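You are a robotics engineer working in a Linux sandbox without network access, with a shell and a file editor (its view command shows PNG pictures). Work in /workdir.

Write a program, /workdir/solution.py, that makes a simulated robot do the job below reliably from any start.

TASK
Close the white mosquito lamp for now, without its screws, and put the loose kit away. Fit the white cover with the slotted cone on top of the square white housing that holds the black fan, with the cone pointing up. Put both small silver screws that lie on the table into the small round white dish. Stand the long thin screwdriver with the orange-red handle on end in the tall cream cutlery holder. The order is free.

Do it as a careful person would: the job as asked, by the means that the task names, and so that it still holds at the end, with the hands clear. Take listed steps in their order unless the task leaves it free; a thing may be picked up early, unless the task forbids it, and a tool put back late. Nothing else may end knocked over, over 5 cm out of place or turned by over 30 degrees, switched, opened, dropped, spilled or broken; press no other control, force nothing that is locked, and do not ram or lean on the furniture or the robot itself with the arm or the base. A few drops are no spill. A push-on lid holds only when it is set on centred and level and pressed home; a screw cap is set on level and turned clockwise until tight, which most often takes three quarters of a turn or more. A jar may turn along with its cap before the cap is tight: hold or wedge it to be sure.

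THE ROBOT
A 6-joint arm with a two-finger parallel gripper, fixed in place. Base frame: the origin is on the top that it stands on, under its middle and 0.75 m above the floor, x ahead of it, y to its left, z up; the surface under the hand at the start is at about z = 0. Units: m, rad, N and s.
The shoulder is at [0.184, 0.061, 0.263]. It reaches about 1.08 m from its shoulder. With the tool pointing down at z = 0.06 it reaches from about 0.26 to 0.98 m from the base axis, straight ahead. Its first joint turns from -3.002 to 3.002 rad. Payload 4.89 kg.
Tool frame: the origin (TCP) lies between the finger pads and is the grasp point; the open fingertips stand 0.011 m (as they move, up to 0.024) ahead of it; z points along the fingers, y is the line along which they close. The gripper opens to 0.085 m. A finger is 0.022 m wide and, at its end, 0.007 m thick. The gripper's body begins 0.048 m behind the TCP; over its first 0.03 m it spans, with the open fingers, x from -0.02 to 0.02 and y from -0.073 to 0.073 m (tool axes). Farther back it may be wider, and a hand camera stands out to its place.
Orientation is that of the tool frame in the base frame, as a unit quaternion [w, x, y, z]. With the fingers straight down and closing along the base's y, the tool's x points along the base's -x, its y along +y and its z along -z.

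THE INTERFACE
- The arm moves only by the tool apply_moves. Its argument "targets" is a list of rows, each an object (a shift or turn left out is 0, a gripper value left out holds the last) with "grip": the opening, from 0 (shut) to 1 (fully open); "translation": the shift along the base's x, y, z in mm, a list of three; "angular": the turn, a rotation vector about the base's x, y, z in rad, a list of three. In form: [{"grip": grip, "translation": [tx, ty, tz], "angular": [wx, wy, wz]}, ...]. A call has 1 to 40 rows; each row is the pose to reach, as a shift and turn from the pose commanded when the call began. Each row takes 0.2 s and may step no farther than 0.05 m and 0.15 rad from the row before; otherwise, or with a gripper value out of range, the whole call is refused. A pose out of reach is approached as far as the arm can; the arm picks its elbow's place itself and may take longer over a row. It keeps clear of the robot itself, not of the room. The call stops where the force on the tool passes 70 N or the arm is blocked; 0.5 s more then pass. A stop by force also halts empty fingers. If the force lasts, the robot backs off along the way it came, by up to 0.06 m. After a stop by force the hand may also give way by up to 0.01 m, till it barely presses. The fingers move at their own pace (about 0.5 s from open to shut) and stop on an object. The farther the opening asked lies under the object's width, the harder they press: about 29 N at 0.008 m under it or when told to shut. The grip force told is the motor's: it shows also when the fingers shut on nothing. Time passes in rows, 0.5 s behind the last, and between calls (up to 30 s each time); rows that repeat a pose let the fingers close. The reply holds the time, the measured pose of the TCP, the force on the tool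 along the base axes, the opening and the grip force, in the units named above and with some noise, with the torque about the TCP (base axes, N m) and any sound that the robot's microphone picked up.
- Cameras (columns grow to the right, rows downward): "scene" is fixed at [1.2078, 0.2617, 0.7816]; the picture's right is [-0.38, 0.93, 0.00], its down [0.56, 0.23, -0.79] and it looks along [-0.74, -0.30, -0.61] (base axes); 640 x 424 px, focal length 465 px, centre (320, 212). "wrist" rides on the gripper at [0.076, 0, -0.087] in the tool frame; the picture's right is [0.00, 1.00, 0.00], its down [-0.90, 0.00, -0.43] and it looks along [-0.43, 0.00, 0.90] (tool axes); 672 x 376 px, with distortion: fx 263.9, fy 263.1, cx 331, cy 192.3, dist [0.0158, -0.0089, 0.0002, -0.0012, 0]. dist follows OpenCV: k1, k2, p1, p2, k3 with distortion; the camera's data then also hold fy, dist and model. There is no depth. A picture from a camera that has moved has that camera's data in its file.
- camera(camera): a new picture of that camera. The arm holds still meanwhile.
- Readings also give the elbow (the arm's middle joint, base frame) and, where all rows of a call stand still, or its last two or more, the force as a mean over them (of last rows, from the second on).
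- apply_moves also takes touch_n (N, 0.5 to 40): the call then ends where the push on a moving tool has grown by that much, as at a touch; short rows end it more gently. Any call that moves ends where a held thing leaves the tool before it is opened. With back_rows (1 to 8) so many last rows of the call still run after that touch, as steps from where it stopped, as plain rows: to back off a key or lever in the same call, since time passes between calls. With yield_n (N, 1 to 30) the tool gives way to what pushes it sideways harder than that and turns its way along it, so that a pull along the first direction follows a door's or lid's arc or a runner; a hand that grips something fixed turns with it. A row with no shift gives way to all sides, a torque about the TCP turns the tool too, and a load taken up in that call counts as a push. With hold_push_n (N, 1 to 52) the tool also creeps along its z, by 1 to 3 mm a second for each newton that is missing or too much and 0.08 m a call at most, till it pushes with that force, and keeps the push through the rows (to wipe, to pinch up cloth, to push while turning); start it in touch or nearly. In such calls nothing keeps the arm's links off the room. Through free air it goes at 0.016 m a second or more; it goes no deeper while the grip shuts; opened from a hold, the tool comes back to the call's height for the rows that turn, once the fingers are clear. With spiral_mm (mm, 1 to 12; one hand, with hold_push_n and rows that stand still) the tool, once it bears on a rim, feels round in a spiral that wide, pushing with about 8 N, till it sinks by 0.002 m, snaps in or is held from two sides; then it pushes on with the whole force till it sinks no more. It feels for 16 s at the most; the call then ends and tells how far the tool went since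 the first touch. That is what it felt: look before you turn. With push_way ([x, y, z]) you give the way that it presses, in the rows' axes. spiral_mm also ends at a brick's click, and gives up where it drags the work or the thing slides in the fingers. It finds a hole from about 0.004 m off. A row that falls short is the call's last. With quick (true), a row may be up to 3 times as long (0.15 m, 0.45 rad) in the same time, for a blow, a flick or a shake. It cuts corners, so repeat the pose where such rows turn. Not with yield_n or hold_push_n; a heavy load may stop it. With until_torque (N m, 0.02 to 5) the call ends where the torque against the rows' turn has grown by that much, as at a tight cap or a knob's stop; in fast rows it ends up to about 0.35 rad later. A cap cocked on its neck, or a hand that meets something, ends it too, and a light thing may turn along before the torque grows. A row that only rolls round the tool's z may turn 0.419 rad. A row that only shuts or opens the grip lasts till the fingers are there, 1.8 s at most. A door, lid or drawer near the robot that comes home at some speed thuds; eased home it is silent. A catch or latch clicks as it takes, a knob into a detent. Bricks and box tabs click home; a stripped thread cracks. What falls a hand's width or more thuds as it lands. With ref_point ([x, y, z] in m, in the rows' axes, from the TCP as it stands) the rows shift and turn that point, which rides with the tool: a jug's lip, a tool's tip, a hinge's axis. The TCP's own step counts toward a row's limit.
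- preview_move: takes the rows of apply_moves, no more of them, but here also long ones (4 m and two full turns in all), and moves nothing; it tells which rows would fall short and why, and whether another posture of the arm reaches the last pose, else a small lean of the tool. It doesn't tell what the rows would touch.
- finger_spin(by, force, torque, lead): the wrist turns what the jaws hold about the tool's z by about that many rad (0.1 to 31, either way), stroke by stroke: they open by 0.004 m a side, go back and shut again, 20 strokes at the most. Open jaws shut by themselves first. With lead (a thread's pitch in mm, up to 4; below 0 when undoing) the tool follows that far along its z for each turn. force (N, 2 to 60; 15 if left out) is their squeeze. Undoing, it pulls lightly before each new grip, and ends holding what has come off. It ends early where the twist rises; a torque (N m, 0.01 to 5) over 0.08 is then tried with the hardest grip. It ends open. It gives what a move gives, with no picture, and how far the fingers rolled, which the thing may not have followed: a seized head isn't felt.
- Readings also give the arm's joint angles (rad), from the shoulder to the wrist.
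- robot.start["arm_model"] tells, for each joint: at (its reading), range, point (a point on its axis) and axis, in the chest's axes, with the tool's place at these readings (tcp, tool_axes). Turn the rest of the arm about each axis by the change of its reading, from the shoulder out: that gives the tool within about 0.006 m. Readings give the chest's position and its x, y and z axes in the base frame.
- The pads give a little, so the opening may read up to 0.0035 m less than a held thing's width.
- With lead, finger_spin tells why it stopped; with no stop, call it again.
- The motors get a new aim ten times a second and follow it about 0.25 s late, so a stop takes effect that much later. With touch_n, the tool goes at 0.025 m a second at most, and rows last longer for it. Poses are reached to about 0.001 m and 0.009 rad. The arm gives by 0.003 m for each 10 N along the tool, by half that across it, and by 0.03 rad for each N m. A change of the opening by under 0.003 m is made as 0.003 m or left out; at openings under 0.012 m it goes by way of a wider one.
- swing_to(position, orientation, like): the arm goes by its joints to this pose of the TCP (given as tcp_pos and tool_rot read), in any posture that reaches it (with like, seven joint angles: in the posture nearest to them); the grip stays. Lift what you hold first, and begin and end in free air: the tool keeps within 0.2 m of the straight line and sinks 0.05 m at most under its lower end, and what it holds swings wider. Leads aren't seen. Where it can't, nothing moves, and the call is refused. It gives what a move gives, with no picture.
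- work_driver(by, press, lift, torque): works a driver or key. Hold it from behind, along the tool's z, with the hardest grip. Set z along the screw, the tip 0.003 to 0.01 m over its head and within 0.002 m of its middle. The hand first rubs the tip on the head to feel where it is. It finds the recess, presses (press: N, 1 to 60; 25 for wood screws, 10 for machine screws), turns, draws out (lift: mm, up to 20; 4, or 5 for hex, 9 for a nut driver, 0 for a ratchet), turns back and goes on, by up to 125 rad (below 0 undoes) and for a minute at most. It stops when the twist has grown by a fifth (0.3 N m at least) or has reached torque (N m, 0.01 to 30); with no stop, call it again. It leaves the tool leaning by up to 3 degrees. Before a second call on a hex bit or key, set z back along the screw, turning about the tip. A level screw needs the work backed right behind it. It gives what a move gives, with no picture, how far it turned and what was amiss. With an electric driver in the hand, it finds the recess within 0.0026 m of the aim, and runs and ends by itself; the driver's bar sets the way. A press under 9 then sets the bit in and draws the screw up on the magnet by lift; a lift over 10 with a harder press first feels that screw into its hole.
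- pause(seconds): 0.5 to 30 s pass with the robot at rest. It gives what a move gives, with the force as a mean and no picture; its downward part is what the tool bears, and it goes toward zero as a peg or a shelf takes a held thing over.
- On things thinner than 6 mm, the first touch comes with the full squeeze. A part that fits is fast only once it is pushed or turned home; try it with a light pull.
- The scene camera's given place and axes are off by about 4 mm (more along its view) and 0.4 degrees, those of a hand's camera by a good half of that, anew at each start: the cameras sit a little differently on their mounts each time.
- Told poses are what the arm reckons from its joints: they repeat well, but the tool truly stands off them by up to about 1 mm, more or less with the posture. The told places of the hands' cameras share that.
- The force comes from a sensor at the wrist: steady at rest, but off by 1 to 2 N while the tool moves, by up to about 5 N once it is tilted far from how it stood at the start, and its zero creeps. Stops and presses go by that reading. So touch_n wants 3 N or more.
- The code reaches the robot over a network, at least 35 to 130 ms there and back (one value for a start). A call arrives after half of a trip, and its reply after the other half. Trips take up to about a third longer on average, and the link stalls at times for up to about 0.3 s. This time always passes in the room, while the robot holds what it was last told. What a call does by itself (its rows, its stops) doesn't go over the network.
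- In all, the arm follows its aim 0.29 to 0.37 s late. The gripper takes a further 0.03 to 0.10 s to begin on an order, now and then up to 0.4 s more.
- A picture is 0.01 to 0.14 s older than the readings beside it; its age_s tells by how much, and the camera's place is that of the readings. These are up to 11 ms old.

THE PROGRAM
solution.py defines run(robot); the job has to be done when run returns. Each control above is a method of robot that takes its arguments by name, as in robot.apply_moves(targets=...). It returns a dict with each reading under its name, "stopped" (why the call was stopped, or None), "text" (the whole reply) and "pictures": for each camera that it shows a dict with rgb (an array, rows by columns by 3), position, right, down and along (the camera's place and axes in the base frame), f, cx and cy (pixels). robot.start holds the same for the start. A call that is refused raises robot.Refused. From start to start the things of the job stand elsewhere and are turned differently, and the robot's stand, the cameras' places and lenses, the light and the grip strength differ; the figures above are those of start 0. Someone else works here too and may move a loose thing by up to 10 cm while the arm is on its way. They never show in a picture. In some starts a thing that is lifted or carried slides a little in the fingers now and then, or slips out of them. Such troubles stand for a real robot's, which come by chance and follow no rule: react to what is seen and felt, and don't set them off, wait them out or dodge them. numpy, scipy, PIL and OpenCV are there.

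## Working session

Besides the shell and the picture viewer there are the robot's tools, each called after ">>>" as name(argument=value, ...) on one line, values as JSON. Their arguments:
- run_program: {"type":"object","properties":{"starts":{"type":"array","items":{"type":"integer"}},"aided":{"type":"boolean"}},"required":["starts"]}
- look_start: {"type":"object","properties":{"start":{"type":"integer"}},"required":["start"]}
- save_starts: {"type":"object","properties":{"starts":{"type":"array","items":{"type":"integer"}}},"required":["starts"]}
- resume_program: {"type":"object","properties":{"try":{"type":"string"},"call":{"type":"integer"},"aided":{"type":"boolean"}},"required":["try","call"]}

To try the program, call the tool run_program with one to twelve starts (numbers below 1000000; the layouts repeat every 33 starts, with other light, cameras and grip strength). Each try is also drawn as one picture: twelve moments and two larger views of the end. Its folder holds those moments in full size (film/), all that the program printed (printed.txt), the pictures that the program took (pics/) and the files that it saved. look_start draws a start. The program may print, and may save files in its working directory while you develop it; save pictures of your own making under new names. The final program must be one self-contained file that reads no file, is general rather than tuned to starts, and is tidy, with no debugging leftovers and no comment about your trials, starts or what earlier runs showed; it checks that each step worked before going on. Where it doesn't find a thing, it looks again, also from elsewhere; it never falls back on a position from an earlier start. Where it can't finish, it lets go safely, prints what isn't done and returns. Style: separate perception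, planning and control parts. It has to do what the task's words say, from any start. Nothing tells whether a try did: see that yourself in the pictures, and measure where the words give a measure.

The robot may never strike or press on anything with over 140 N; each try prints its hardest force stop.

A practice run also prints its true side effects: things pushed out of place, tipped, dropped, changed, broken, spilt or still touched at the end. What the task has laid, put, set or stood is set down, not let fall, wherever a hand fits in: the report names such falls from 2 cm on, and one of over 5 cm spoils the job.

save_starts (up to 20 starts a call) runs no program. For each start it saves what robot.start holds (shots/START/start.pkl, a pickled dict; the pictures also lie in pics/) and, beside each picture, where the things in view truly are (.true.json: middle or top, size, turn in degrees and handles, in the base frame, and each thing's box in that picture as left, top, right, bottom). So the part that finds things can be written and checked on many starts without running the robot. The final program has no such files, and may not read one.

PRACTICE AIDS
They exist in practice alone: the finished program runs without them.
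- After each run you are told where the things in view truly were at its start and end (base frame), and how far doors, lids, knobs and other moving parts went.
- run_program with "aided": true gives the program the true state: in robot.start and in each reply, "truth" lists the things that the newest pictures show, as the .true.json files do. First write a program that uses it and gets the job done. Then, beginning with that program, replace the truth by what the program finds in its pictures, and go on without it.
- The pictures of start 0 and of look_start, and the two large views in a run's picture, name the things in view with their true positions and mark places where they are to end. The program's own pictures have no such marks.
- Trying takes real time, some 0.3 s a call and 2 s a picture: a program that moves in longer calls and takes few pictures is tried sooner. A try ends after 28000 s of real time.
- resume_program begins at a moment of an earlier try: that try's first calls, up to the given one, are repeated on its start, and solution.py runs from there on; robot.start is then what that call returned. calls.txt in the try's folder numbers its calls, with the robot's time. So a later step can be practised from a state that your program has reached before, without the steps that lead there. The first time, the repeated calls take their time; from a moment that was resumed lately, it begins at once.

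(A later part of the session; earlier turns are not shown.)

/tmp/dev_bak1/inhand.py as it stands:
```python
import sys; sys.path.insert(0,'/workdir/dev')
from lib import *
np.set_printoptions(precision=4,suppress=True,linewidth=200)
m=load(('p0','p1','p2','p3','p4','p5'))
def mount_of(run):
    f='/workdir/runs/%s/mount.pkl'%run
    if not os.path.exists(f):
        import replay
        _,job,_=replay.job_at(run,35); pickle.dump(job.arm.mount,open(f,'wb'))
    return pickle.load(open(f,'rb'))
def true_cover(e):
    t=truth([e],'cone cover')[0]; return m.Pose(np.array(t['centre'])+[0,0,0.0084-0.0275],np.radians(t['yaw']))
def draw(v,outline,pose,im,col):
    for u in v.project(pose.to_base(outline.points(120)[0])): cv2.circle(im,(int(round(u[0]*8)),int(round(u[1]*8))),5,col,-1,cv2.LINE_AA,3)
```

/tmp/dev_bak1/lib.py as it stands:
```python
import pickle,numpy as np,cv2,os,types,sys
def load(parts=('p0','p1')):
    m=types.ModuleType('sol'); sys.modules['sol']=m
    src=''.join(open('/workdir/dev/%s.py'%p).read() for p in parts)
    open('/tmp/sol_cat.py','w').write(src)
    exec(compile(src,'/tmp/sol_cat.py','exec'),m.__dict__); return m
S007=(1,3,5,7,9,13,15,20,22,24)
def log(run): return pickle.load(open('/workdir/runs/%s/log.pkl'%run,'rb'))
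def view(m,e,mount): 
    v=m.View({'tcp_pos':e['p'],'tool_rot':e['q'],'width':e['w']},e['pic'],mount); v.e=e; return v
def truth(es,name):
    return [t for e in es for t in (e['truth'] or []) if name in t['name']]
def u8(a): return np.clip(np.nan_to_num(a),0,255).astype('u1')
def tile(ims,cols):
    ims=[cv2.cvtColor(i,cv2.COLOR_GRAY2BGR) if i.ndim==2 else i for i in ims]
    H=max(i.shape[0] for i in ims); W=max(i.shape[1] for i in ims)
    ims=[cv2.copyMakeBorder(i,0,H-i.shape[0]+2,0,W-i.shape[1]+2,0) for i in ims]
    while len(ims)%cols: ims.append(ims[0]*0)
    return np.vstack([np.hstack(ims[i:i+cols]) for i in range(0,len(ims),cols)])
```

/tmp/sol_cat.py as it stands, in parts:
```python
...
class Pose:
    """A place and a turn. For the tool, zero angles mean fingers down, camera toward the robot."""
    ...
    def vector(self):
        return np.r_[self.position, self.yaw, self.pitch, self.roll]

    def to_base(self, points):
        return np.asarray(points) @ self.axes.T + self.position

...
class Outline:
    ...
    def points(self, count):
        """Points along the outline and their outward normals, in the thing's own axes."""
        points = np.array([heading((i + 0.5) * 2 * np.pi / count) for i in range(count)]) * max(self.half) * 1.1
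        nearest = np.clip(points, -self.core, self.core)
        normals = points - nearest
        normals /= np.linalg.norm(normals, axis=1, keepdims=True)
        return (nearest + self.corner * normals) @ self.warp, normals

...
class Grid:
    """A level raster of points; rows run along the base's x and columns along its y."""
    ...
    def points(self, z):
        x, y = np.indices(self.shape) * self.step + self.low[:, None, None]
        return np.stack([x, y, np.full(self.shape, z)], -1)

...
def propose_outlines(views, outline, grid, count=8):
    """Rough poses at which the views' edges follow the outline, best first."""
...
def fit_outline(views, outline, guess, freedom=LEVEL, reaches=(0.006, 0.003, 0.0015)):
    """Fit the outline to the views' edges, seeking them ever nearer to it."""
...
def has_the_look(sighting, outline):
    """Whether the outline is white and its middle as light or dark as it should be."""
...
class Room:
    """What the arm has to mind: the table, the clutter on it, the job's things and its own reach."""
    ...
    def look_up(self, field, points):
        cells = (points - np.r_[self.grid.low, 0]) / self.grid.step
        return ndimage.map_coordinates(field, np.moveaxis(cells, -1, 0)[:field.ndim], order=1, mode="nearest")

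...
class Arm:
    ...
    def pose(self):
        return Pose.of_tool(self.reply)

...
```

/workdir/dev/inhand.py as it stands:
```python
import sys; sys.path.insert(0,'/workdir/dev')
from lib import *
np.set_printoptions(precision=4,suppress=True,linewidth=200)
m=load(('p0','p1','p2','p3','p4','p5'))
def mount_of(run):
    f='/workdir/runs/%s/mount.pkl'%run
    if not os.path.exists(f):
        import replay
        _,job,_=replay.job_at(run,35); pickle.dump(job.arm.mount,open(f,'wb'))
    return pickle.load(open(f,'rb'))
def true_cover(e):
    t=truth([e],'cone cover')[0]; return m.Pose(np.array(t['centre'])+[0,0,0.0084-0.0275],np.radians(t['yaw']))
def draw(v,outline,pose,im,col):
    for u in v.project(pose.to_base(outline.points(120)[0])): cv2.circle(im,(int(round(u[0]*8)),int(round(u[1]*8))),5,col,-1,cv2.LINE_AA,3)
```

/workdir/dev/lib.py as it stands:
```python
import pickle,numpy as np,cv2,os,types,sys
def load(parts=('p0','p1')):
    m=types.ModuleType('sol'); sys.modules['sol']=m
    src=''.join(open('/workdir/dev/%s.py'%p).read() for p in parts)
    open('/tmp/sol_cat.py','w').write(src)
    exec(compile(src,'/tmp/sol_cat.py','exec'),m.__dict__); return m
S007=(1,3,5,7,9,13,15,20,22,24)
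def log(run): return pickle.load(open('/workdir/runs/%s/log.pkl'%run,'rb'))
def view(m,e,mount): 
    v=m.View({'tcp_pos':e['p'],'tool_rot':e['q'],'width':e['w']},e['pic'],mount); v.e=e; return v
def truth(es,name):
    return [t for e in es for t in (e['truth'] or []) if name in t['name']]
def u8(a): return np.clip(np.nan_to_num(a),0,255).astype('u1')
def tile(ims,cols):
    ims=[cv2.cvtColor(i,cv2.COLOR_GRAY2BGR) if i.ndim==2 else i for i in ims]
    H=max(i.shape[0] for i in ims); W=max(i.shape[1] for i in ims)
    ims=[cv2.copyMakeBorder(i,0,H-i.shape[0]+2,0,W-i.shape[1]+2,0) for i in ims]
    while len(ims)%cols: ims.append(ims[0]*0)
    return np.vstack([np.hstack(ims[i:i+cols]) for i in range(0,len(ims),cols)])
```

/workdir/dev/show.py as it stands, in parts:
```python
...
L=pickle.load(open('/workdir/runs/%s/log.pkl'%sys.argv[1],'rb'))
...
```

>>> run_program(starts=[2,4,11,12,14,16], aided=true)

```text
start 2: the program ran to its end; ended at 298 s after 169 calls; force stops 0; side effects: none; picture: runs/019_start2/film.png
truly, at the start (base frame, m): slotted cone cover middle [0.63, -0.36, 0.027], turned 90.0 degrees; mosquito lamp housing middle [0.612, -0.218, 0.04], turned 87.0 degrees; small dish middle [0.64, 0.3, 0.011], turned 90.0 degrees; red screwdriver middle [0.641, 0.146, 0.006], turned 94.0 degrees; cutlery holder middle [0.543, 0.05, 0.11], turned 81.0 degrees; cook button middle [0.402, -0.364, 0.186], slid to -0.0 (shut 0.0, open 0.002); warm button middle [0.382, -0.386, 0.186], slid to -0.0 (shut 0.0, open 0.002); rice cooker lid middle [0.3, -0.279, 0.173], turned to 0.1 degrees (shut 0.0, open 88.0); rice cooker handle middle [0.284, -0.155, 0.13], turned to -0.0 degrees (shut 0.0, open 98.0); rice cooker middle [0.3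, -0.275, 0.079], turned 97.0 degrees
truly, at the end (base frame, m): slotted cone cover middle [0.612, -0.219, 0.101], turned 87.0 degrees; mosquito lamp housing middle [0.612, -0.219, 0.04], turned 87.0 degrees; small dish middle [0.64, 0.3, 0.011], turned 90.0 degrees; red screwdriver middle [0.565, 0.045, 0.113], turned 81.0 degrees; cutlery holder middle [0.543, 0.05, 0.11], turned 81.0 degrees; fan rotor middle [0.611, -0.218, 0.066], turned to 5.5 degrees (shut 0.0, open 360.0); lamp fan middle [0.611, -0.218, 0.065], turned 84.0 degrees; cook button middle [0.402, -0.364, 0.186], slid to -0.0 (shut 0.0, open 0.002); black screwdriver middle [0.625, -0.046, 0.011], turned -64.0 degrees; rice cooker lid middle [0.3, -0.279, 0.173], turned to 0.1 degrees (shut 0.0, open 88.0); rice cooker handle middle [0.284, -0.155, 0.13], turned to -0.0 degrees (shut 0.0, open 98.0); clear drip tray middle [0.543, 0.049, 0.013], turned 81.0 degrees; rice cooker middle [0.3, -0.275, 0.079], turned 97.0 degrees
truly, parts that move: cook button slides from 0 (shut) to 2 (open) mm: -0 at the start, -0 to -0 on the way, -0 at the end; warm button slides from 0 (shut) to 2 (open) mm: -0 at the start, -0 to -0 on the way, -0 at the end; rice cooker lid turns from 0 (shut) to 88 (open) degrees: 0.1 at the start, 0.1 to 0.1 on the way, 0.1 at the end; rice cooker handle turns from 0 (shut) to 98 (open) degrees: -0 at the start, -0 to -0 on the way, -0 at the end; fan rotor turns from 0 (shut) to 360 (open) degrees: 5 at the start, 5 to 5.5 on the way, 5.5 at the end; stop button slides from 0 (shut) to 2 (open) mm: -0 at the start, -0 to -0 on the way, -0 at the end; hot air brush switch slides from 0 (shut) to 14 (open) mm: -0 at the start, -0 to -0 on the way, -0 at the end; power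 strip switch turns from -12 (shut) to 12 (open) degrees: 12 at the start, 12 to 12 on the way, 12 at the end
Done: stand the screwdriver in the cutlery holder
Done: put both screws into the dish
  the cover has moved
Done: fit the cover on the housing

start 4: the program ran to its end; ended at 300 s after 173 calls; force stops 0; side effects: none; picture: runs/019_start4/film.png
truly, at the start (base frame, m): slotted cone cover middle [0.63, -0.36, 0.027], turned 90.0 degrees; mosquito lamp housing middle [0.612, -0.218, 0.04], turned 87.0 degrees; small dish middle [0.64, 0.3, 0.011], turned 90.0 degrees; red screwdriver middle [0.641, 0.146, 0.006], turned 94.0 degrees; cutlery holder middle [0.543, 0.05, 0.11], turned 81.0 degrees; fan lead middle [0.573, -0.19, 0.078]; cook button middle [0.402, -0.364, 0.186], slid to -0.0 (shut 0.0, open 0.002); fan rotor middle [0.611, -0.218, 0.066], turned to 5.0 degrees (shut 0.0, open 360.0); lamp fan middle [0.611, -0.218, 0.065], turned 84.0 degrees; rice cooker lid middle [0.3, -0.279, 0.173], turned to 0.1 degrees (shut 0.0, open 88.0); rice cooker handle middle [0.284, -0.155, 0.13], turned to -0.0 degrees (shut 0.0, open 98.0)
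truly, at the end (base frame, m): slotted cone cover middle [0.611, -0.219, 0.101], turned 87.0 degrees; mosquito lamp housing middle [0.611, -0.219, 0.04], turned 87.0 degrees; small dish middle [0.64, 0.3, 0.011], turned 90.0 degrees; red screwdriver middle [0.571, 0.044, 0.114], turned 81.0 degrees; cutlery holder middle [0.543, 0.05, 0.11], turned 81.0 degrees; fan rotor middle [0.611, -0.219, 0.066], turned to 5.5 degrees (shut 0.0, open 360.0); lamp fan middle [0.611, -0.219, 0.065], turned 84.0 degrees; black screwdriver middle [0.625, -0.046, 0.011], turned -64.0 degrees; rice cooker lid middle [0.3, -0.279, 0.173], turned to 0.1 degrees (shut 0.0, open 88.0); rice cooker handle middle [0.284, -0.155, 0.13], turned to -0.0 degrees (shut 0.0, open 98.0); clear drip tray middle [0.543, 0.049, 0.013], turned 81.0 degrees; rice cooker middle [0.3, -0.275, 0.079], turned 97.0 degrees
truly, parts that move: cook button slides from 0 (shut) to 2 (open) mm: -0 at the start, -0 to -0 on the way, -0 at the end; fan rotor turns from 0 (shut) to 360 (open) degrees: 5 at the start, 5 to 5.5 on the way, 5.5 at the end; rice cooker lid turns from 0 (shut) to 88 (open) degrees: 0.1 at the start, 0.1 to 0.1 on the way, 0.1 at the end; rice cooker handle turns from 0 (shut) to 98 (open) degrees: -0 at the start, -0 to -0 on the way, -0 at the end; warm button slides from 0 (shut) to 2 (open) mm: -0 at the start, -0 to -0 on the way, -0 at the end; stop button slides from 0 (shut) to 2 (open) mm: -0 at the start, -0 to -0 on the way, -0 at the end; hot air brush switch slides from 0 (shut) to 14 (open) mm: -0 at the start, -0 to -0 on the way, -0 at the end; power strip switch turns from -12 (shut) to 12 (open) degrees: 12 at the start, 12 to 12 on the way, 12 at the end
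Done: stand the screwdriver in the cutlery holder
Done: put both screws into the dish
  the cover has moved
Done: fit the cover on the housing

start 11: the program ran to its end; ended at 271 s after 150 calls; force stops 0; side effects: none; picture: runs/019_start11/film.png
truly, at the start (base frame, m): slotted cone cover middle [0.63, -0.36, 0.027], turned 90.0 degrees; mosquito lamp housing middle [0.612, -0.219, 0.04], turned 87.0 degrees; small dish middle [0.64, 0.3, 0.011], turned 90.0 degrees; red screwdriver middle [0.641, 0.146, 0.006], turned 94.0 degrees; cutlery holder middle [0.543, 0.05, 0.11], turned 81.0 degrees; hot air brush switch middle [0.45, 0.133, 0.048], slid to -0.0 (shut 0.0, open 0.014)
truly, at the end (base frame, m): slotted cone cover middle [0.611, -0.219, 0.101], turned 87.0 degrees; mosquito lamp housing middle [0.611, -0.219, 0.04], turned 87.0 degrees; small dish middle [0.64, 0.3, 0.011], turned 90.0 degrees; red screwdriver middle [0.565, 0.045, 0.113], turned 81.0 degrees; cutlery holder middle [0.543, 0.05, 0.11], turned 81.0 degrees; fan rotor middle [0.61, -0.218, 0.066], turned to 5.5 degrees (shut 0.0, open 360.0); lamp fan middle [0.61, -0.218, 0.065], turned 84.0 degrees; black screwdriver middle [0.625, -0.047, 0.011], turned -64.0 degrees; rice cooker lid middle [0.3, -0.279, 0.173], turned to 0.1 degrees (shut 0.0, open 88.0); rice cooker handle middle [0.284, -0.155, 0.13], turned to -0.0 degrees (shut 0.0, open 98.0); clear drip tray middle [0.543, 0.049, 0.013], turned 81.0 degrees; rice cooker middle [0.299, -0.276, 0.079], turned 97.0 degrees
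truly, parts that move: hot air brush switch slides from 0 (shut) to 14 (open) mm: -0 at the start, -0 to -0 on the way, -0 at the end; cook button slides from 0 (shut) to 2 (open) mm: -0 at the start, -0 to -0 on the way, -0 at the end; rice cooker lid turns from 0 (shut) to 88 (open) degrees: 0.1 at the start, 0.1 to 0.1 on the way, 0.1 at the end; rice cooker handle turns from 0 (shut) to 98 (open) degrees: -0 at the start, -0 to -0 on the way, -0 at the end; fan rotor turns from 0 (shut) to 360 (open) degrees: 5 at the start, 5 to 5.5 on the way, 5.5 at the end; warm button slides from 0 (shut) to 2 (open) mm: -0 at the start, -0 to -0 on the way, -0 at the end; stop button slides from 0 (shut) to 2 (open) mm: -0 at the start, -0 to -0 on the way, -0 at the end; power strip switch turns from -12 (shut) to 12 (open) degrees: 12 at the start, 12 to 12 on the way, 12 at the end
Done: stand the screwdriver in the cutlery holder
Done: put both screws into the dish
Done: fit the cover on the housing

start 12: the program ran to its end; ended at 264 s after 146 calls; force stops 0; side effects: none; picture: runs/019_start12/film.png
truly, at the start (base frame, m): slotted cone cover middle [0.63, -0.36, 0.027], turned 90.0 degrees; mosquito lamp housing middle [0.612, -0.219, 0.04], turned 87.0 degrees; small dish middle [0.64, 0.3, 0.011], turned 90.0 degrees; red screwdriver middle [0.641, 0.146, 0.006], turned 94.0 degrees; cutlery holder middle [0.543, 0.05, 0.11], turned 81.0 degrees; hot air brush switch middle [0.45, 0.133, 0.048], slid to -0.0 (shut 0.0, open 0.014)
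truly, at the end (base frame, m): slotted cone cover middle [0.611, -0.218, 0.101], turned 87.0 degrees; mosquito lamp housing middle [0.611, -0.218, 0.04], turned 87.0 degrees; small dish middle [0.64, 0.3, 0.011], turned 90.0 degrees; red screwdriver middle [0.565, 0.046, 0.113], turned 81.0 degrees; cutlery holder middle [0.543, 0.05, 0.11], turned 81.0 degrees; fan rotor middle [0.611, -0.218, 0.066], turned to 5.5 degrees (shut 0.0, open 360.0); lamp fan middle [0.611, -0.218, 0.065], turned 84.0 degrees; cook button middle [0.402, -0.364, 0.186], slid to -0.0 (shut 0.0, open 0.002); warm button middle [0.382, -0.386, 0.186], slid to -0.0 (shut 0.0, open 0.002); black screwdriver middle [0.625, -0.047, 0.011], turned -64.0 degrees; rice cooker lid middle [0.3, -0.279, 0.173], turned to 0.1 degrees (shut 0.0, open 88.0); rice cooker handle middle [0.284, -0.155, 0.13], turned to -0.0 degrees (shut 0.0, open 98.0); clear drip tray middle [0.543, 0.049, 0.013], turned 81.0 degrees; rice cooker middle [0.299, -0.276, 0.079], turned 97.0 degrees; lid release button middle [0.319, -0.437, 0.139], slid to -0.0 (shut 0.0, open 0.004); green marker middle [0.433, 0.04, 0.008], turned -39.0 degrees
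truly, parts that move: hot air brush switch slides from 0 (shut) to 14 (open) mm: -0 at the start, -0 to -0 on the way, -0 at the end; cook button slides from 0 (shut) to 2 (open) mm: -0 at the start, -0 to -0 on the way, -0 at the end; warm button slides from 0 (shut) to 2 (open) mm: -0 at the start, -0 to -0 on the way, -0 at the end; rice cooker lid turns from 0 (shut) to 88 (open) degrees: 0.1 at the start, 0.1 to 0.1 on the way, 0.1 at the end; stop button slides from 0 (shut) to 2 (open) mm: -0 at the start, -0 to -0 on the way, -0 at the end; lid release button slides from 0 (shut) to 4 (open) mm: -0 at the start, -0 to -0 on the way, -0 at the end; rice cooker handle turns from 0 (shut) to 98 (open) degrees: -0 at the start, -0 to -0 on the way, -0 at the end; fan rotor turns from 0 (shut) to 360 (open) degrees: 5 at the start, 5 to 5.5 on the way, 5.5 at the end
Done: stand the screwdriver in the cutlery holder
Done: put both screws into the dish
Done: fit the cover on the housing

start 14: the program ran to its end; ended at 292 s after 167 calls; force stops 0; side effects: none; picture: runs/019_start14/film.png
truly, at the start (base frame, m): slotted cone cover middle [0.65, -0.39, 0.027], turned -100.0 degrees; mosquito lamp housing middle [0.612, -0.218, 0.04], turned 87.0 degrees; small dish middle [0.64, 0.3, 0.011], turned 90.0 degrees; red screwdriver middle [0.641, 0.146, 0.006], turned 94.0 degrees; cutlery holder middle [0.543, 0.05, 0.11], turned 81.0 degrees; hot air brush switch middle [0.45, 0.133, 0.048], slid to -0.0 (shut 0.0, open 0.014); hot air brush middle [0.443, 0.12, 0.024], turned 92.0 degrees; rice cooker handle middle [0.284, -0.155, 0.13], turned to -0.0 degrees (shut 0.0, open 98.0); marker cap middle [0.463, 0.076, 0.008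], turned -39.0 degrees; green marker middle [0.433, 0.04, 0.008], turned -39.0 degrees
truly, at the end (base frame, m): slotted cone cover middle [0.611, -0.217, 0.101], turned -93.0 degrees; mosquito lamp housing middle [0.611, -0.217, 0.04], turned 87.0 degrees; long screw middle [0.651, 0.297, 0.006], turned 148.0 degrees; small dish middle [0.64, 0.3, 0.011], turned 90.0 degrees; long screw middle [0.631, 0.303, 0.006], turned 171.0 degrees; red screwdriver middle [0.571, 0.044, 0.114], turned 81.0 degrees; cutlery holder middle [0.543, 0.05, 0.11], turned 81.0 degrees; fan rotor middle [0.61, -0.217, 0.066], turned to 6.3 degrees (shut 0.0, open 360.0); lamp fan middle [0.61, -0.217, 0.065], turned 84.0 degrees; black screwdriver middle [0.625, -0.046, 0.011], turned -64.0 degrees; rice cooker lid middle [0.3, -0.279, 0.173], turned to 0.1 degrees (shut 0.0, open 88.0); rice cooker handle middle [0.284, -0.155, 0.13], turned to -0.0 degrees (shut 0.0, open 98.0); clear drip tray middle [0.543, 0.049, 0.013], turned 81.0 degrees; rice cooker middle [0.3, -0.275, 0.079], turned 97.0 degrees; green marker middle [0.433, 0.04, 0.008], turned -39.0 degrees; marker cap middle [0.463, 0.076, 0.008], turned -39.0 degrees
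truly, parts that move: hot air brush switch slides from 0 (shut) to 14 (open) mm: -0 at the start, -0 to -0 on the way, -0 at the end; rice cooker handle turns from 0 (shut) to 98 (open) degrees: -0 at the start, -0 to -0 on the way, -0 at the end; cook button slides from 0 (shut) to 2 (open) mm: -0 at the start, -0 to -0 on the way, -0 at the end; rice cooker lid turns from 0 (shut) to 88 (open) degrees: 0.1 at the start, 0.1 to 0.1 on the way, 0.1 at the end; stop button slides from 0 (shut) to 2 (open) mm: -0 at the start, -0 to -0 on the way, -0 at the end; fan rotor turns from 0 (shut) to 360 (open) degrees: 5 at the start, 5 to 6.3 on the way, 6.3 at the end; warm button slides from 0 (shut) to 2 (open) mm: -0 at the start, -0 to -0 on the way, -0 at the end; power strip switch turns from -12 (shut) to 12 (open) degrees: 12 at the start, 12 to 12 on the way, 12 at the end
Done: stand the screwdriver in the cutlery holder
Done: put both screws into the dish
Done: fit the cover on the housing

start 16: the program ran to its end; ended at 502 s after 296 calls; force stops 0; side effects: none; picture: runs/019_start16/film.png
truly, at the start (base frame, m): slotted cone cover middle [0.699, -0.432, 0.027], turned -20.0 degrees; mosquito lamp housing middle [0.612, -0.168, 0.04], turned 87.0 degrees; small dish middle [0.69, 0.33, 0.011], turned 8.0 degrees; red screwdriver middle [0.641, 0.196, 0.006], turned 94.0 degrees; cutlery holder middle [0.543, 0.1, 0.11], turned 81.0 degrees; cook button middle [0.402, -0.314, 0.186], slid to -0.0 (shut 0.0, open 0.002); rice cooker lid middle [0.3, -0.229, 0.173], turned to 0.1 degrees (shut 0.0, open 88.0); warm button middle [0.382, -0.336, 0.186], slid to -0.0 (shut 0.0, open 0.002); rice cooker handle middle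 [0.284, -0.105, 0.13], turned to -0.0 degrees (shut 0.0, open 98.0); stop button middle [0.242, -0.348, 0.186], slid to -0.0 (shut 0.0, open 0.002); rice cooker middle [0.3, -0.225, 0.079], turned 97.0 degrees; fan lead middle [0.573, -0.14, 0.078]; fan rotor middle [0.611, -0.168, 0.066], turned to 5.0 degrees (shut 0.0, open 360.0); lamp fan middle [0.611, -0.168, 0.065], turned 84.0 degrees
truly, at the end (base frame, m): slotted cone cover middle [0.699, -0.432, 0.027], turned -20.0 degrees; mosquito lamp housing middle [0.612, -0.168, 0.04], turned 87.0 degrees; small dish middle [0.69, 0.33, 0.011], turned 8.0 degrees; red screwdriver middle [0.565, 0.096, 0.113], turned 81.0 degrees; cutlery holder middle [0.543, 0.1, 0.11], turned 81.0 degrees; cook button middle [0.402, -0.314, 0.186], slid to -0.0 (shut 0.0, open 0.002); warm button middle [0.382, -0.336, 0.186], slid to -0.0 (shut 0.0, open 0.002); lid release button middle [0.319, -0.387, 0.139], slid to -0.0 (shut 0.0, open 0.004); rice cooker lid middle [0.3, -0.229, 0.173], turned to 0.1 degrees (shut 0.0, open 88.0); stop button middle [0.242, -0.348, 0.186], slid to -0.0 (shut 0.0, open 0.002); fan rotor middle [0.611, -0.168, 0.066], turned to 5.0 degrees (shut 0.0, open 360.0); lamp fan middle [0.611, -0.168, 0.065], turned 84.0 degrees; fan lead middle [0.573, -0.14, 0.078]; silica gel sachet middle [0.341, -0.423, 0.004]; rice cooker middle [0.3, -0.225, 0.079], turned 97.0 degrees; rice cooker handle middle [0.284, -0.105, 0.13], turned to -0.0 degrees (shut 0.0, open 98.0)
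truly, parts that move: cook button slides from 0 (shut) to 2 (open) mm: -0 at the start, -0 to -0 on the way, -0 at the end; rice cooker lid turns from 0 (shut) to 88 (open) degrees: 0.1 at the start, 0.1 to 0.1 on the way, 0.1 at the end; warm button slides from 0 (shut) to 2 (open) mm: -0 at the start, -0 to -0 on the way, -0 at the end; rice cooker handle turns from 0 (shut) to 98 (open) degrees: -0 at the start, -0 to -0 on the way, -0 at the end; stop button slides from 0 (shut) to 2 (open) mm: -0 at the start, -0 to -0 on the way, -0 at the end; fan rotor turns from 0 (shut) to 360 (open) degrees: 5 at the start, 5 to 5 on the way, 5 at the end; hot air brush switch slides from 0 (shut) to 14 (open) mm: -0 at the start, -0 to -0 on the way, -0 at the end; power strip switch turns from -12 (shut) to 12 (open) degrees: 12 at the start, 12 to 12 on the way, 12 at the end
Done: stand the screwdriver in the cutlery holder
Done: put both screws into the dish
  the cover was not found
  the cover was not found
  the cover was not found
  the cover was not found
  the cover was not found
  the cover was not found
  the cover was not found
NOT done: fit the cover on the housing (the cover was not found)
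```

```bash
cd /workdir && for s in 2 4; do python3 dev/show.py 019_start$s pick_cover 14 +cover | cut -c1-150; done; python3 - <<'E'
import sys; sys.path.insert(0,'/workdir/dev')
from inhand import *
sh=np.array([0.06,0,0.263])
def area(step): return m.Grid(sh+[0.15,-0.75,0],sh+[0.85,0.75,0],step)
run='019_start16'; L=log(run); mo=mount_of(run)
idx=[i for i,e in enumerate(L) if e['call']=='camera' and 'survey' in e['tag'] and 'calib' not in e['tag']]
print(idx[:20])
vs=[view(m,L[i],mo) for i in idx[:8]]; v2=[view(m,L[i],mo) for i in idx[8:18]]
T=m.Pose(np.array([0.699,-0.432,0.0084]),np.radians(-20))
for V in (vs,v2):
    print([p.vector[:4] for p in m.propose_outlines(V,m.COVER,area(0.002))][:3])
    for v in V:
        s=m.fit_outline([v],m.COVER,T)
        if s.in_view>0: print(round(s.in_view,2),round(s.support,2),m.has_the_look(s,m.COVER))
cv2.imwrite('dev/m1.png',tile([L[i]['pic']['rgb'][...,::-1] for i in (idx[0],idx[7],idx[16],idx[17])],2))
E
```

```text
134 pick_co/go  630.2 -359.7 102.1 0 -0 w54 F-0.4   |576 -344 27 y90 t0
136 pick_co/check_p/look cam 630.2 -359.6 102.1 0 -0 w54 F-0.3   |576 -344 27 y90 t0
137 tuck_le/go  650.1 -219.1 162.9 0 -0 w54 F-0.9   |576 -344 27 y90 t0
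139 tuck_le/look cam 650.1 -219.4 162.8 0 -0 w54 F-0.7   |576 -344 27 y90 t0
140 locate/go  662.5 -360.0 120.9 -0 -0 w54 F-0.9   |576 -344 27 y90 t0
142 locate/look cam 662.5 -359.9 120.9 -0 -0 w54 F-0.8   |576 -344 27 y90 t0
143 pick_co/go  575.7 -344.6 103.0 -11 -0 w54 F-0.6   |576 -344 27 y90 t0
145 pick_co/check_p/look cam 575.8 -344.5 103.0 -11 -0 w54 F-0.7   |576 -344 27 y90 t0
146 pick_co/touch_d/feel  576.1 -344.7 72.2 -12 0 w54 F-0.9   |576 -344 27 y90 t0
134 pick_co/go  630.6 -359.6 100.5 0 0 w54 F-0.5   |551 -398 27 y93 t0
135 pick_co/go  630.7 -358.3 103.2 0 0 w54 F-0.1   |551 -398 27 y93 t0
137 pick_co/check_p/look cam 630.7 -358.3 103.2 0 0 w54 F-0.2   |551 -398 27 y93 t0
138 tuck_le/go  650.3 -218.6 163.4 0 -0 w54 F-0.5   |551 -398 27 y93 t0
140 tuck_le/look cam 650.2 -219.0 163.4 0 -0 w54 F-0.1   |551 -398 27 y93 t0
141 locate/go  662.4 -359.7 120.9 0 0 w54 F0.1   |551 -398 27 y93 t0
143 locate/look cam 662.6 -359.4 121.1 0 0 w54 F0.3   |551 -398 27 y93 t0
144 locate/go  632.2 -337.8 171.7 86 -0 w54 F-0.3   |551 -398 27 y93 t0
146 locate/look cam 632.2 -337.8 171.7 86 -0 w54 F-0.1   |551 -398 27 y93 t0
147 pick_co/go  550.9 -397.5 101.7 0 -0 w54 F0.0   |551 -398 27 y93 t0
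[2, 5, 8, 11, 14, 17, 20, 23, 131, 134, 137, 140, 143, 146, 149, 152, 155, 158, 162, 165]
[array([ 0.7   , -0.432 ,  0.0084,  1.2217]), array([ 0.614 , -0.168 ,  0.0084,  1.4835]), array([0.614 , 0.472 , 0.0084, 0.5236])]
1.0 0.84 True
0.54 0.97 True
0.38 1.0 True
0.43 1.0 True
0.6 0.94 True
[array([ 0.698 , -0.432 ,  0.0084,  1.2217]), array([0.614 , 0.468 , 0.0084, 0.6109]), array([0.542 , 0.1   , 0.0084, 1.3963])]
0.31 1.0 False
1.0 0.82 True
1.0 0.91 True
0.98 0.89 True
0.5 0.95 True
```

View /workdir/dev/m1.png

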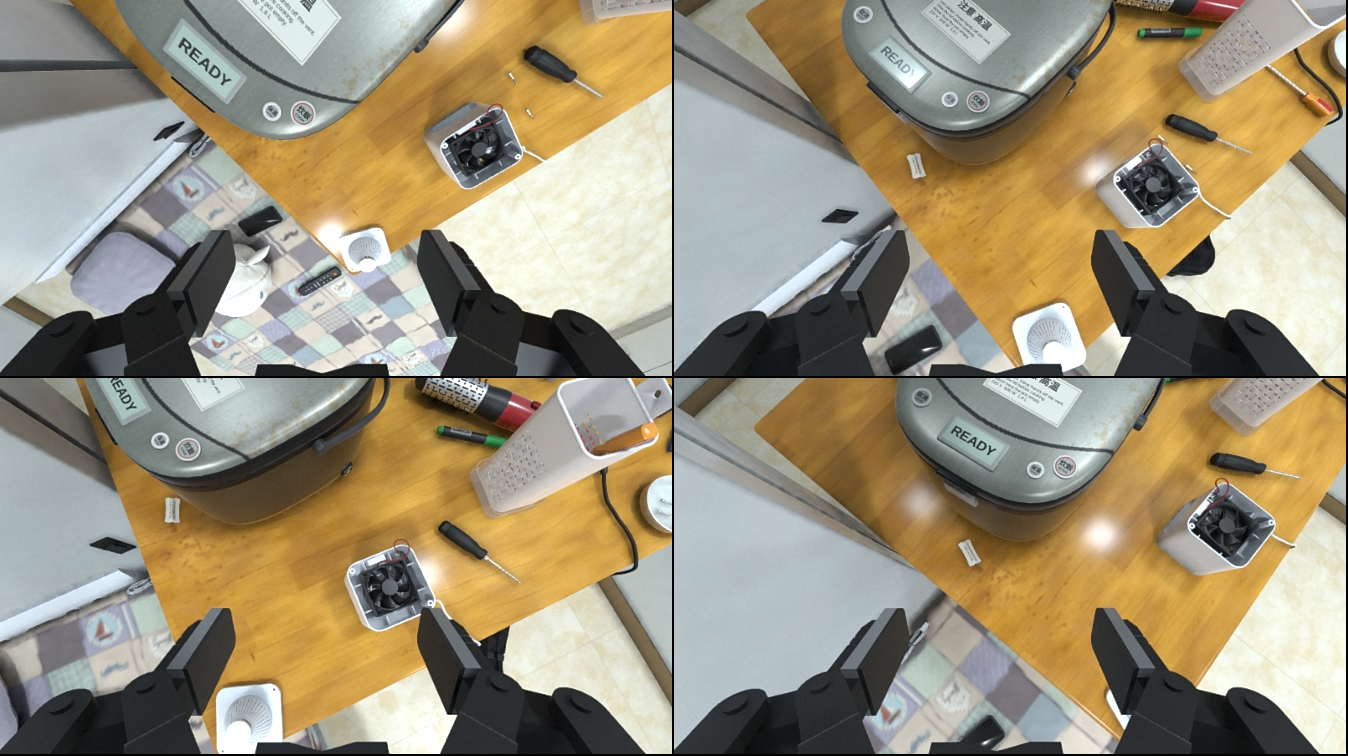

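```bash
cd /workdir && python3 - <<'E'
import json,glob
for s in range(33):
    f=glob.glob('shots/%d/pics/*scene.true.json'%s)+glob.glob('shots/%d/*scene.true.json'%s)
    if not f: print(s,'none'); continue
    T=json.load(open(f[0])); T=T if isinstance(T,list) else T.get('things',T)
    g=lambda n:[(t['centre'][0],t['centre'][1],t.get('yaw')) for t in T if n in t['name']][:1]
    print(s,g('cone cover'),g('housing')[0][1],g('small dish'),g('red screwd'),g('cutlery')[0][:2])
E
cat > dev/t7.py <<'E'
import sys,glob; sys.path.insert(0,'/workdir/dev')
from inhand import *
sh=np.array([0.06,0,0.263])
def area(step): return m.Grid(sh+[0.15,-0.75,0],sh+[0.85,0.75,0],step)
def sets(run):
    L=log(run); out=[[]]; last=None
    for i,e in enumerate(L):
        if e['call']=='camera' and 'survey' in e['tag'] and 'calib' not in e['tag']:
            if last is not None and i-last>3: out.append([])
            out[-1].append(e); last=i
    return out[:2]
def one(run):
  txt=''
  for k,es in enumerate(sets(run)):
    vs=[view(m,e,np.zeros(6)) for e in es]; room=m.Room(sh,area(0.005),vs,{})
    for o,name in ((m.COVER,'cone cover'),(m.DISH,'small dish'),(m.HOUSING,'housing'),(m.HOLDER,'cutlery')):
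      t=truth(es,name); t=np.array(t[0]['centre'][:2]) if t else np.zeros(2)
      for g in m.propose_outlines(vs,o,area(0.002)):
        j=m.fit_outline(vs,o,g); s=m.fit_outline([j.view],o,j.pose)
        ok=np.linalg.norm(j.pose.position[:2]-t)<0.01
        pts,n=o.points(32); ring=j.pose.to_base(pts+n*(o.blur+0.005)); tall=room.look_up(room.heights, ring) > 0.03; op=(room.look_up(room.table_margin, ring) > 0)&~tall
        if (ok and (s.support<0.9 or op.mean()<0.6)) or (not ok and s.in_view>0.6 and s.support>0.55 and m.has_the_look(s,o)):
            txt+='%s/%d %s %s %s view %.2f sup %.2f open %.2f tall %.2f\n'%(run,k,o.name,'TRUE ' if ok else 'false',j.pose.position[:2].round(2),s.in_view,s.support,op.mean(),tall.mean())
  return txt
if __name__=='__main__':
    from multiprocessing import Pool
    with Pool(2) as p: print(''.join(p.map(one,sys.argv[1:])))
E
OMP_NUM_THREADS=1 python3 dev/t7.py 019_start16 019_start14 019_start12 017_start10 017_start8 017_start6 017_start4 019_start2
```

```text
0 [(0.63, -0.36, 90.0)] -0.218 [(0.64, 0.3, 90.0)] [(0.641, 0.146, 94.0)] (0.543, 0.05)
1 [(0.627, -0.401, -162.0)] -0.218 [(0.64, 0.3, 90.0)] [(0.641, 0.146, 94.0)] (0.543, 0.05)
2 [(0.63, -0.36, 90.0)] -0.218 [(0.64, 0.3, 90.0)] [(0.641, 0.146, 94.0)] (0.543, 0.05)
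3 [(0.56, -0.426, 38.0)] -0.219 [(0.64, 0.3, 90.0)] [(0.641, 0.146, 94.0)] (0.543, 0.05)
4 [(0.63, -0.36, 90.0)] -0.218 [(0.64, 0.3, 90.0)] [(0.641, 0.146, 94.0)] (0.543, 0.05)
5 [(0.67, -0.443, 114.0)] -0.169 [(0.697, 0.324, 78.0)] [(0.641, 0.196, 94.0)] (0.543, 0.1)
6 [(0.54, -0.477, 60.0)] -0.218 [(0.64, 0.3, 90.0)] [(0.641, 0.146, 94.0)] (0.543, 0.05)
7 [(0.673, -0.494, 88.0)] -0.218 [(0.64, 0.3, 90.0)] [(0.641, 0.146, 94.0)] (0.543, 0.05)
8 [(0.612, -0.447, 169.0)] -0.168 [(0.64, 0.35, 90.0)] [(0.641, 0.196, 94.0)] (0.543, 0.1)
9 [(0.671, -0.483, -104.0)] -0.218 [(0.64, 0.3, 90.0)] [(0.641, 0.146, 94.0)] (0.543, 0.05)
10 [(0.63, -0.36, 90.0)] -0.218 [(0.64, 0.3, 90.0)] [(0.641, 0.146, 94.0)] (0.543, 0.05)
11 [(0.63, -0.36, 90.0)] -0.219 [(0.64, 0.3, 90.0)] [(0.641, 0.146, 94.0)] (0.543, 0.05)
12 [(0.63, -0.36, 90.0)] -0.219 [(0.64, 0.3, 90.0)] [(0.641, 0.146, 94.0)] (0.543, 0.05)
13 [(0.696, -0.361, 81.0)] -0.218 [(0.64, 0.3, 90.0)] [(0.641, 0.146, 94.0)] (0.543, 0.05)
14 [(0.65, -0.39, -100.0)] -0.218 [(0.64, 0.3, 90.0)] [(0.641, 0.146, 94.0)] (0.543, 0.05)
15 [(0.684, -0.446, -101.0)] -0.168 [(0.69, 0.335, 1.0)] [(0.641, 0.196, 94.0)] (0.543, 0.1)
16 [(0.699, -0.432, -20.0)] -0.168 [(0.69, 0.33, 8.0)] [(0.641, 0.196, 94.0)] (0.543, 0.1)
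17 [(0.524, -0.426, -88.0)] -0.218 [(0.64, 0.3, 90.0)] [(0.641, 0.146, 94.0)] (0.543, 0.05)
18 [(0.624, -0.442, -85.0)] -0.219 [(0.674, 0.263, 77.0)] [(0.641, 0.146, 94.0)] (0.543, 0.05)
19 [(0.647, -0.423, 170.0)] -0.218 [(0.697, 0.272, 41.0)] [(0.641, 0.146, 94.0)] (0.543, 0.05)
20 [(0.628, -0.431, 70.0)] -0.218 [(0.707, 0.262, -102.0)] [(0.641, 0.146, 94.0)] (0.543, 0.05)
21 [(0.577, -0.357, 14.0)] -0.218 [(0.64, 0.3, 90.0)] [(0.641, 0.146, 94.0)] (0.543, 0.05)
22 [(0.509, -0.505, -4.0)] -0.219 [(0.64, 0.3, 90.0)] [(0.641, 0.146, 94.0)] (0.543, 0.05)
23 [(0.674, -0.313, 72.0)] -0.169 [(0.681, 0.325, 166.0)] [(0.641, 0.196, 94.0)] (0.543, 0.1)
24 [(0.521, -0.495, -16.0)] -0.218 [(0.663, 0.28, -88.0)] [(0.641, 0.146, 94.0)] (0.543, 0.05)
25 [(0.571, -0.491, -89.0)] -0.218 [(0.692, 0.279, -106.0)] [(0.641, 0.146, 94.0)] (0.543, 0.05)
26 [(0.63, -0.36, 90.0)] -0.218 [(0.64, 0.3, 90.0)] [(0.641, 0.146, 94.0)] (0.543, 0.05)
27 [(0.63, -0.41, 90.0)] -0.268 [(0.64, 0.25, 90.0)] [(0.641, 0.096, 94.0)] (0.543, 0.0)
28 [(0.63, -0.36, 90.0)] -0.219 [(0.64, 0.3, 90.0)] [(0.641, 0.146, 94.0)] (0.543, 0.05)
29 [(0.63, -0.36, 90.0)] -0.219 [(0.64, 0.3, 90.0)] [(0.641, 0.146, 94.0)] (0.543, 0.05)
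30 [(0.63, -0.31, 90.0)] -0.168 [(0.64, 0.35, 90.0)] [(0.641, 0.196, 94.0)] (0.543, 0.1)
31 [(0.562, -0.356, -71.0)] -0.219 [(0.64, 0.3, 90.0)] [(0.641, 0.146, 94.0)] (0.543, 0.05)
32 [(0.63, -0.36, 90.0)] -0.219 [(0.64, 0.3, 90.0)] [(0.641, 0.146, 94.0)] (0.543, 0.05)
019_start16/0 cover TRUE  [ 0.69 -0.43] view 1.00 sup 0.84 open 0.16 tall 0.31
019_start16/0 cover false [ 0.61 -0.17] view 1.00 sup 0.67 open 1.00 tall 0.00
019_start16/0 cover false [0.54 0.1 ] view 1.00 sup 0.66 open 0.97 tall 0.03
019_start16/0 holder false [0.36 0.62] view 0.87 sup 0.72 open 0.50 tall 0.50
019_start16/1 cover TRUE  [ 0.69 -0.43] view 1.00 sup 0.90 open 0.28 tall 0.19
019_start16/1 cover false [ 0.61 -0.17] view 1.00 sup 0.74 open 1.00 tall 0.00
019_start16/1 cover false [0.54 0.09] view 0.90 sup 0.84 open 0.97 tall 0.03
019_start16/1 dish false [0.34 0.72] view 0.61 sup 0.56 open 0.09 tall 0.56
019_start14/0 cover false [0.57 0.69] view 1.00 sup 0.78 open 0.06 tall 0.56
019_start14/0 cover false [0.5  0.69] view 0.66 sup 0.82 open 0.03 tall 0.66
019_start14/0 cover false [0.41 0.69] view 0.76 sup 0.71 open 0.00 tall 0.72
019_start14/0 cover false [0.34 0.69] view 1.00 sup 0.66 open 0.09 tall 0.66
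019_start14/0 dish false [0.57 0.67] view 1.00 sup 0.65 open 0.03 tall 0.62
019_start14/0 dish false [0.34 0.68] view 1.00 sup 0.57 open 0.06 tall 0.72
019_start14/0 dish false [0.41 0.67] view 0.78 sup 0.57 open 0.06 tall 0.72
019_start14/0 dish false [0.49 0.67] view 0.63 sup 0.71 open 0.06 tall 0.66
019_start14/0 holder false [0.36 0.58] view 1.00 sup 0.62 open 0.50 tall 0.50
019_start12/0 cover false [0.56 0.69] view 1.00 sup 0.81 open 0.06 tall 0.59
019_start12/0 cover false [0.4 0.7] view 0.98 sup 0.64 open 0.06 tall 0.66
019_start12/0 cover false [0.31 0.7 ] view 1.00 sup 0.56 open 0.19 tall 0.56
019_start12/0 cover false [0.49 0.69] view 0.66 sup 0.84 open 0.06 tall 0.62
019_start12/0 dish false [0.56 0.67] view 1.00 sup 0.64 open 0.12 tall 0.56
019_start12/0 dish false [0.49 0.67] view 0.64 sup 0.70 open 0.06 tall 0.66
019_start12/0 dish false [0.54 0.05] view 1.00 sup 0.56 open 0.97 tall 0.03
019_start12/0 holder TRUE  [0.54 0.05] view 1.00 sup 0.88 open 0.94 tall 0.06
019_start12/0 holder false [0.35 0.64] view 0.68 sup 0.60 open 0.41 tall 0.59
019_start12/0 holder false [0.37 0.55] view 1.00 sup 0.58 open 0.56 tall 0.44
017_start10/0 cover false [0.57 0.69] view 1.00 sup 0.82 open 0.06 tall 0.56
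017_start10/0 cover false [0.49 0.69] view 0.72 sup 0.80 open 0.03 tall 0.62
017_start10/0 cover false [ 0.61 -0.22] view 1.00 sup 0.64 open 1.00 tall 0.00
017_start10/0 cover false [0.41 0.69] view 0.74 sup 0.60 open 0.03 tall 0.69
017_start10/0 dish false [0.57 0.67] view 1.00 sup 0.58 open 0.03 tall 0.62
017_start10/0 housing TRUE  [ 0.61 -0.22] view 1.00 sup 0.89 open 1.00 tall 0.00
017_start10/1 cover false [0.34 0.69] view 0.86 sup 0.84 open 0.09 tall 0.62
017_start10/1 cover false [0.4  0.69] view 1.00 sup 0.78 open 0.06 tall 0.62
017_start10/1 cover false [0.54 0.05] view 1.00 sup 0.59 open 1.00 tall 0.00
017_start10/1 cover false [ 0.58 -0.28] view 1.00 sup 0.57 open 0.91 tall 0.09
017_start10/1 dish false [0.33 0.67] view 0.82 sup 0.68 open 0.25 tall 0.56
017_start10/1 dish false [0.4  0.68] view 0.88 sup 0.57 open 0.03 tall 0.66
017_start10/1 holder false [0.46 0.57] view 1.00 sup 0.62 open 0.62 tall 0.38
017_start8/0 cover TRUE  [ 0.61 -0.44] view 1.00 sup 1.00 open 0.59 tall 0.12
017_start8/0 cover false [ 0.61 -0.16] view 1.00 sup 0.66 open 1.00 tall 0.00
017_start8/0 cover false [0.54 0.1 ] view 1.00 sup 0.56 open 0.97 tall 0.03
017_start8/0 holder false [0.36 0.62] view 0.85 sup 0.66 open 0.44 tall 0.56
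017_start8/0 holder TRUE  [0.54 0.1 ] view 1.00 sup 0.89 open 1.00 tall 0.00
017_start6/0 cover false [0.57 0.68] view 1.00 sup 0.80 open 0.06 tall 0.59
017_start6/0 cover false [0.49 0.68] view 0.67 sup 0.79 open 0.03 tall 0.66
017_start6/0 cover false [0.41 0.7 ] view 0.77 sup 0.63 open 0.06 tall 0.62
017_start6/0 dish false [0.56 0.66] view 1.00 sup 0.59 open 0.09 tall 0.59
017_start6/1 cover false [0.33 0.69] view 0.78 sup 0.85 open 0.06 tall 0.66
017_start6/1 cover TRUE  [ 0.54 -0.47] view 0.70 sup 0.71 open 0.78 tall 0.12
017_start6/1 cover false [0.54 0.05] view 1.00 sup 0.71 open 0.97 tall 0.03
017_start6/1 cover false [0.4  0.68] view 1.00 sup 0.79 open 0.03 tall 0.69
017_start6/1 dish false [0.33 0.67] view 0.73 sup 0.66 open 0.28 tall 0.53
017_start6/1 holder false [0.47 0.56] view 1.00 sup 0.57 open 0.62 tall 0.38
017_start4/0 cover false [0.57 0.68] view 1.00 sup 0.82 open 0.06 tall 0.56
017_start4/0 cover false [0.49 0.68] view 0.70 sup 0.81 open 0.03 tall 0.62
017_start4/0 cover false [0.41 0.69] view 0.77 sup 0.63 open 0.03 tall 0.69
017_start4/0 cover false [ 0.61 -0.22] view 1.00 sup 0.69 open 1.00 tall 0.00
017_start4/0 dish false [0.56 0.66] view 1.00 sup 0.61 open 0.06 tall 0.62
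017_start4/0 dish false [0.41 0.68] view 0.81 sup 0.58 open 0.06 tall 0.62
017_start4/0 dish false [0.49 0.67] view 0.67 sup 0.70 open 0.03 tall 0.66
017_start4/0 holder false [0.36 0.58] view 1.00 sup 0.62 open 0.50 tall 0.50
017_start4/1 cover false [ 0.62 -0.22] view 1.00 sup 0.75 open 1.00 tall 0.00
017_start4/1 cover false [0.33 0.69] view 0.78 sup 0.86 open 0.09 tall 0.62
017_start4/1 cover false [0.4  0.69] view 1.00 sup 0.82 open 0.03 tall 0.66
017_start4/1 cover false [0.54 0.05] view 1.00 sup 0.73 open 0.94 tall 0.06
017_start4/1 dish false [0.33 0.67] view 0.72 sup 0.69 open 0.25 tall 0.56
017_start4/1 holder false [0.46 0.57] view 1.00 sup 0.64 open 0.66 tall 0.34
019_start2/0 cover false [0.57 0.68] view 1.00 sup 0.78 open 0.06 tall 0.56
019_start2/0 cover false [0.41 0.69] view 0.80 sup 0.70 open 0.06 tall 0.62
019_start2/0 cover false [0.32 0.69] view 1.00 sup 0.62 open 0.19 tall 0.56
019_start2/0 cover false [0.49 0.68] view 0.71 sup 0.74 open 0.06 tall 0.66
019_start2/0 dish false [0.57 0.67] view 1.00 sup 0.57 open 0.03 tall 0.59
019_start2/0 housing TRUE  [ 0.61 -0.22] view 1.00 sup 0.89 open 1.00 tall 0.00
```

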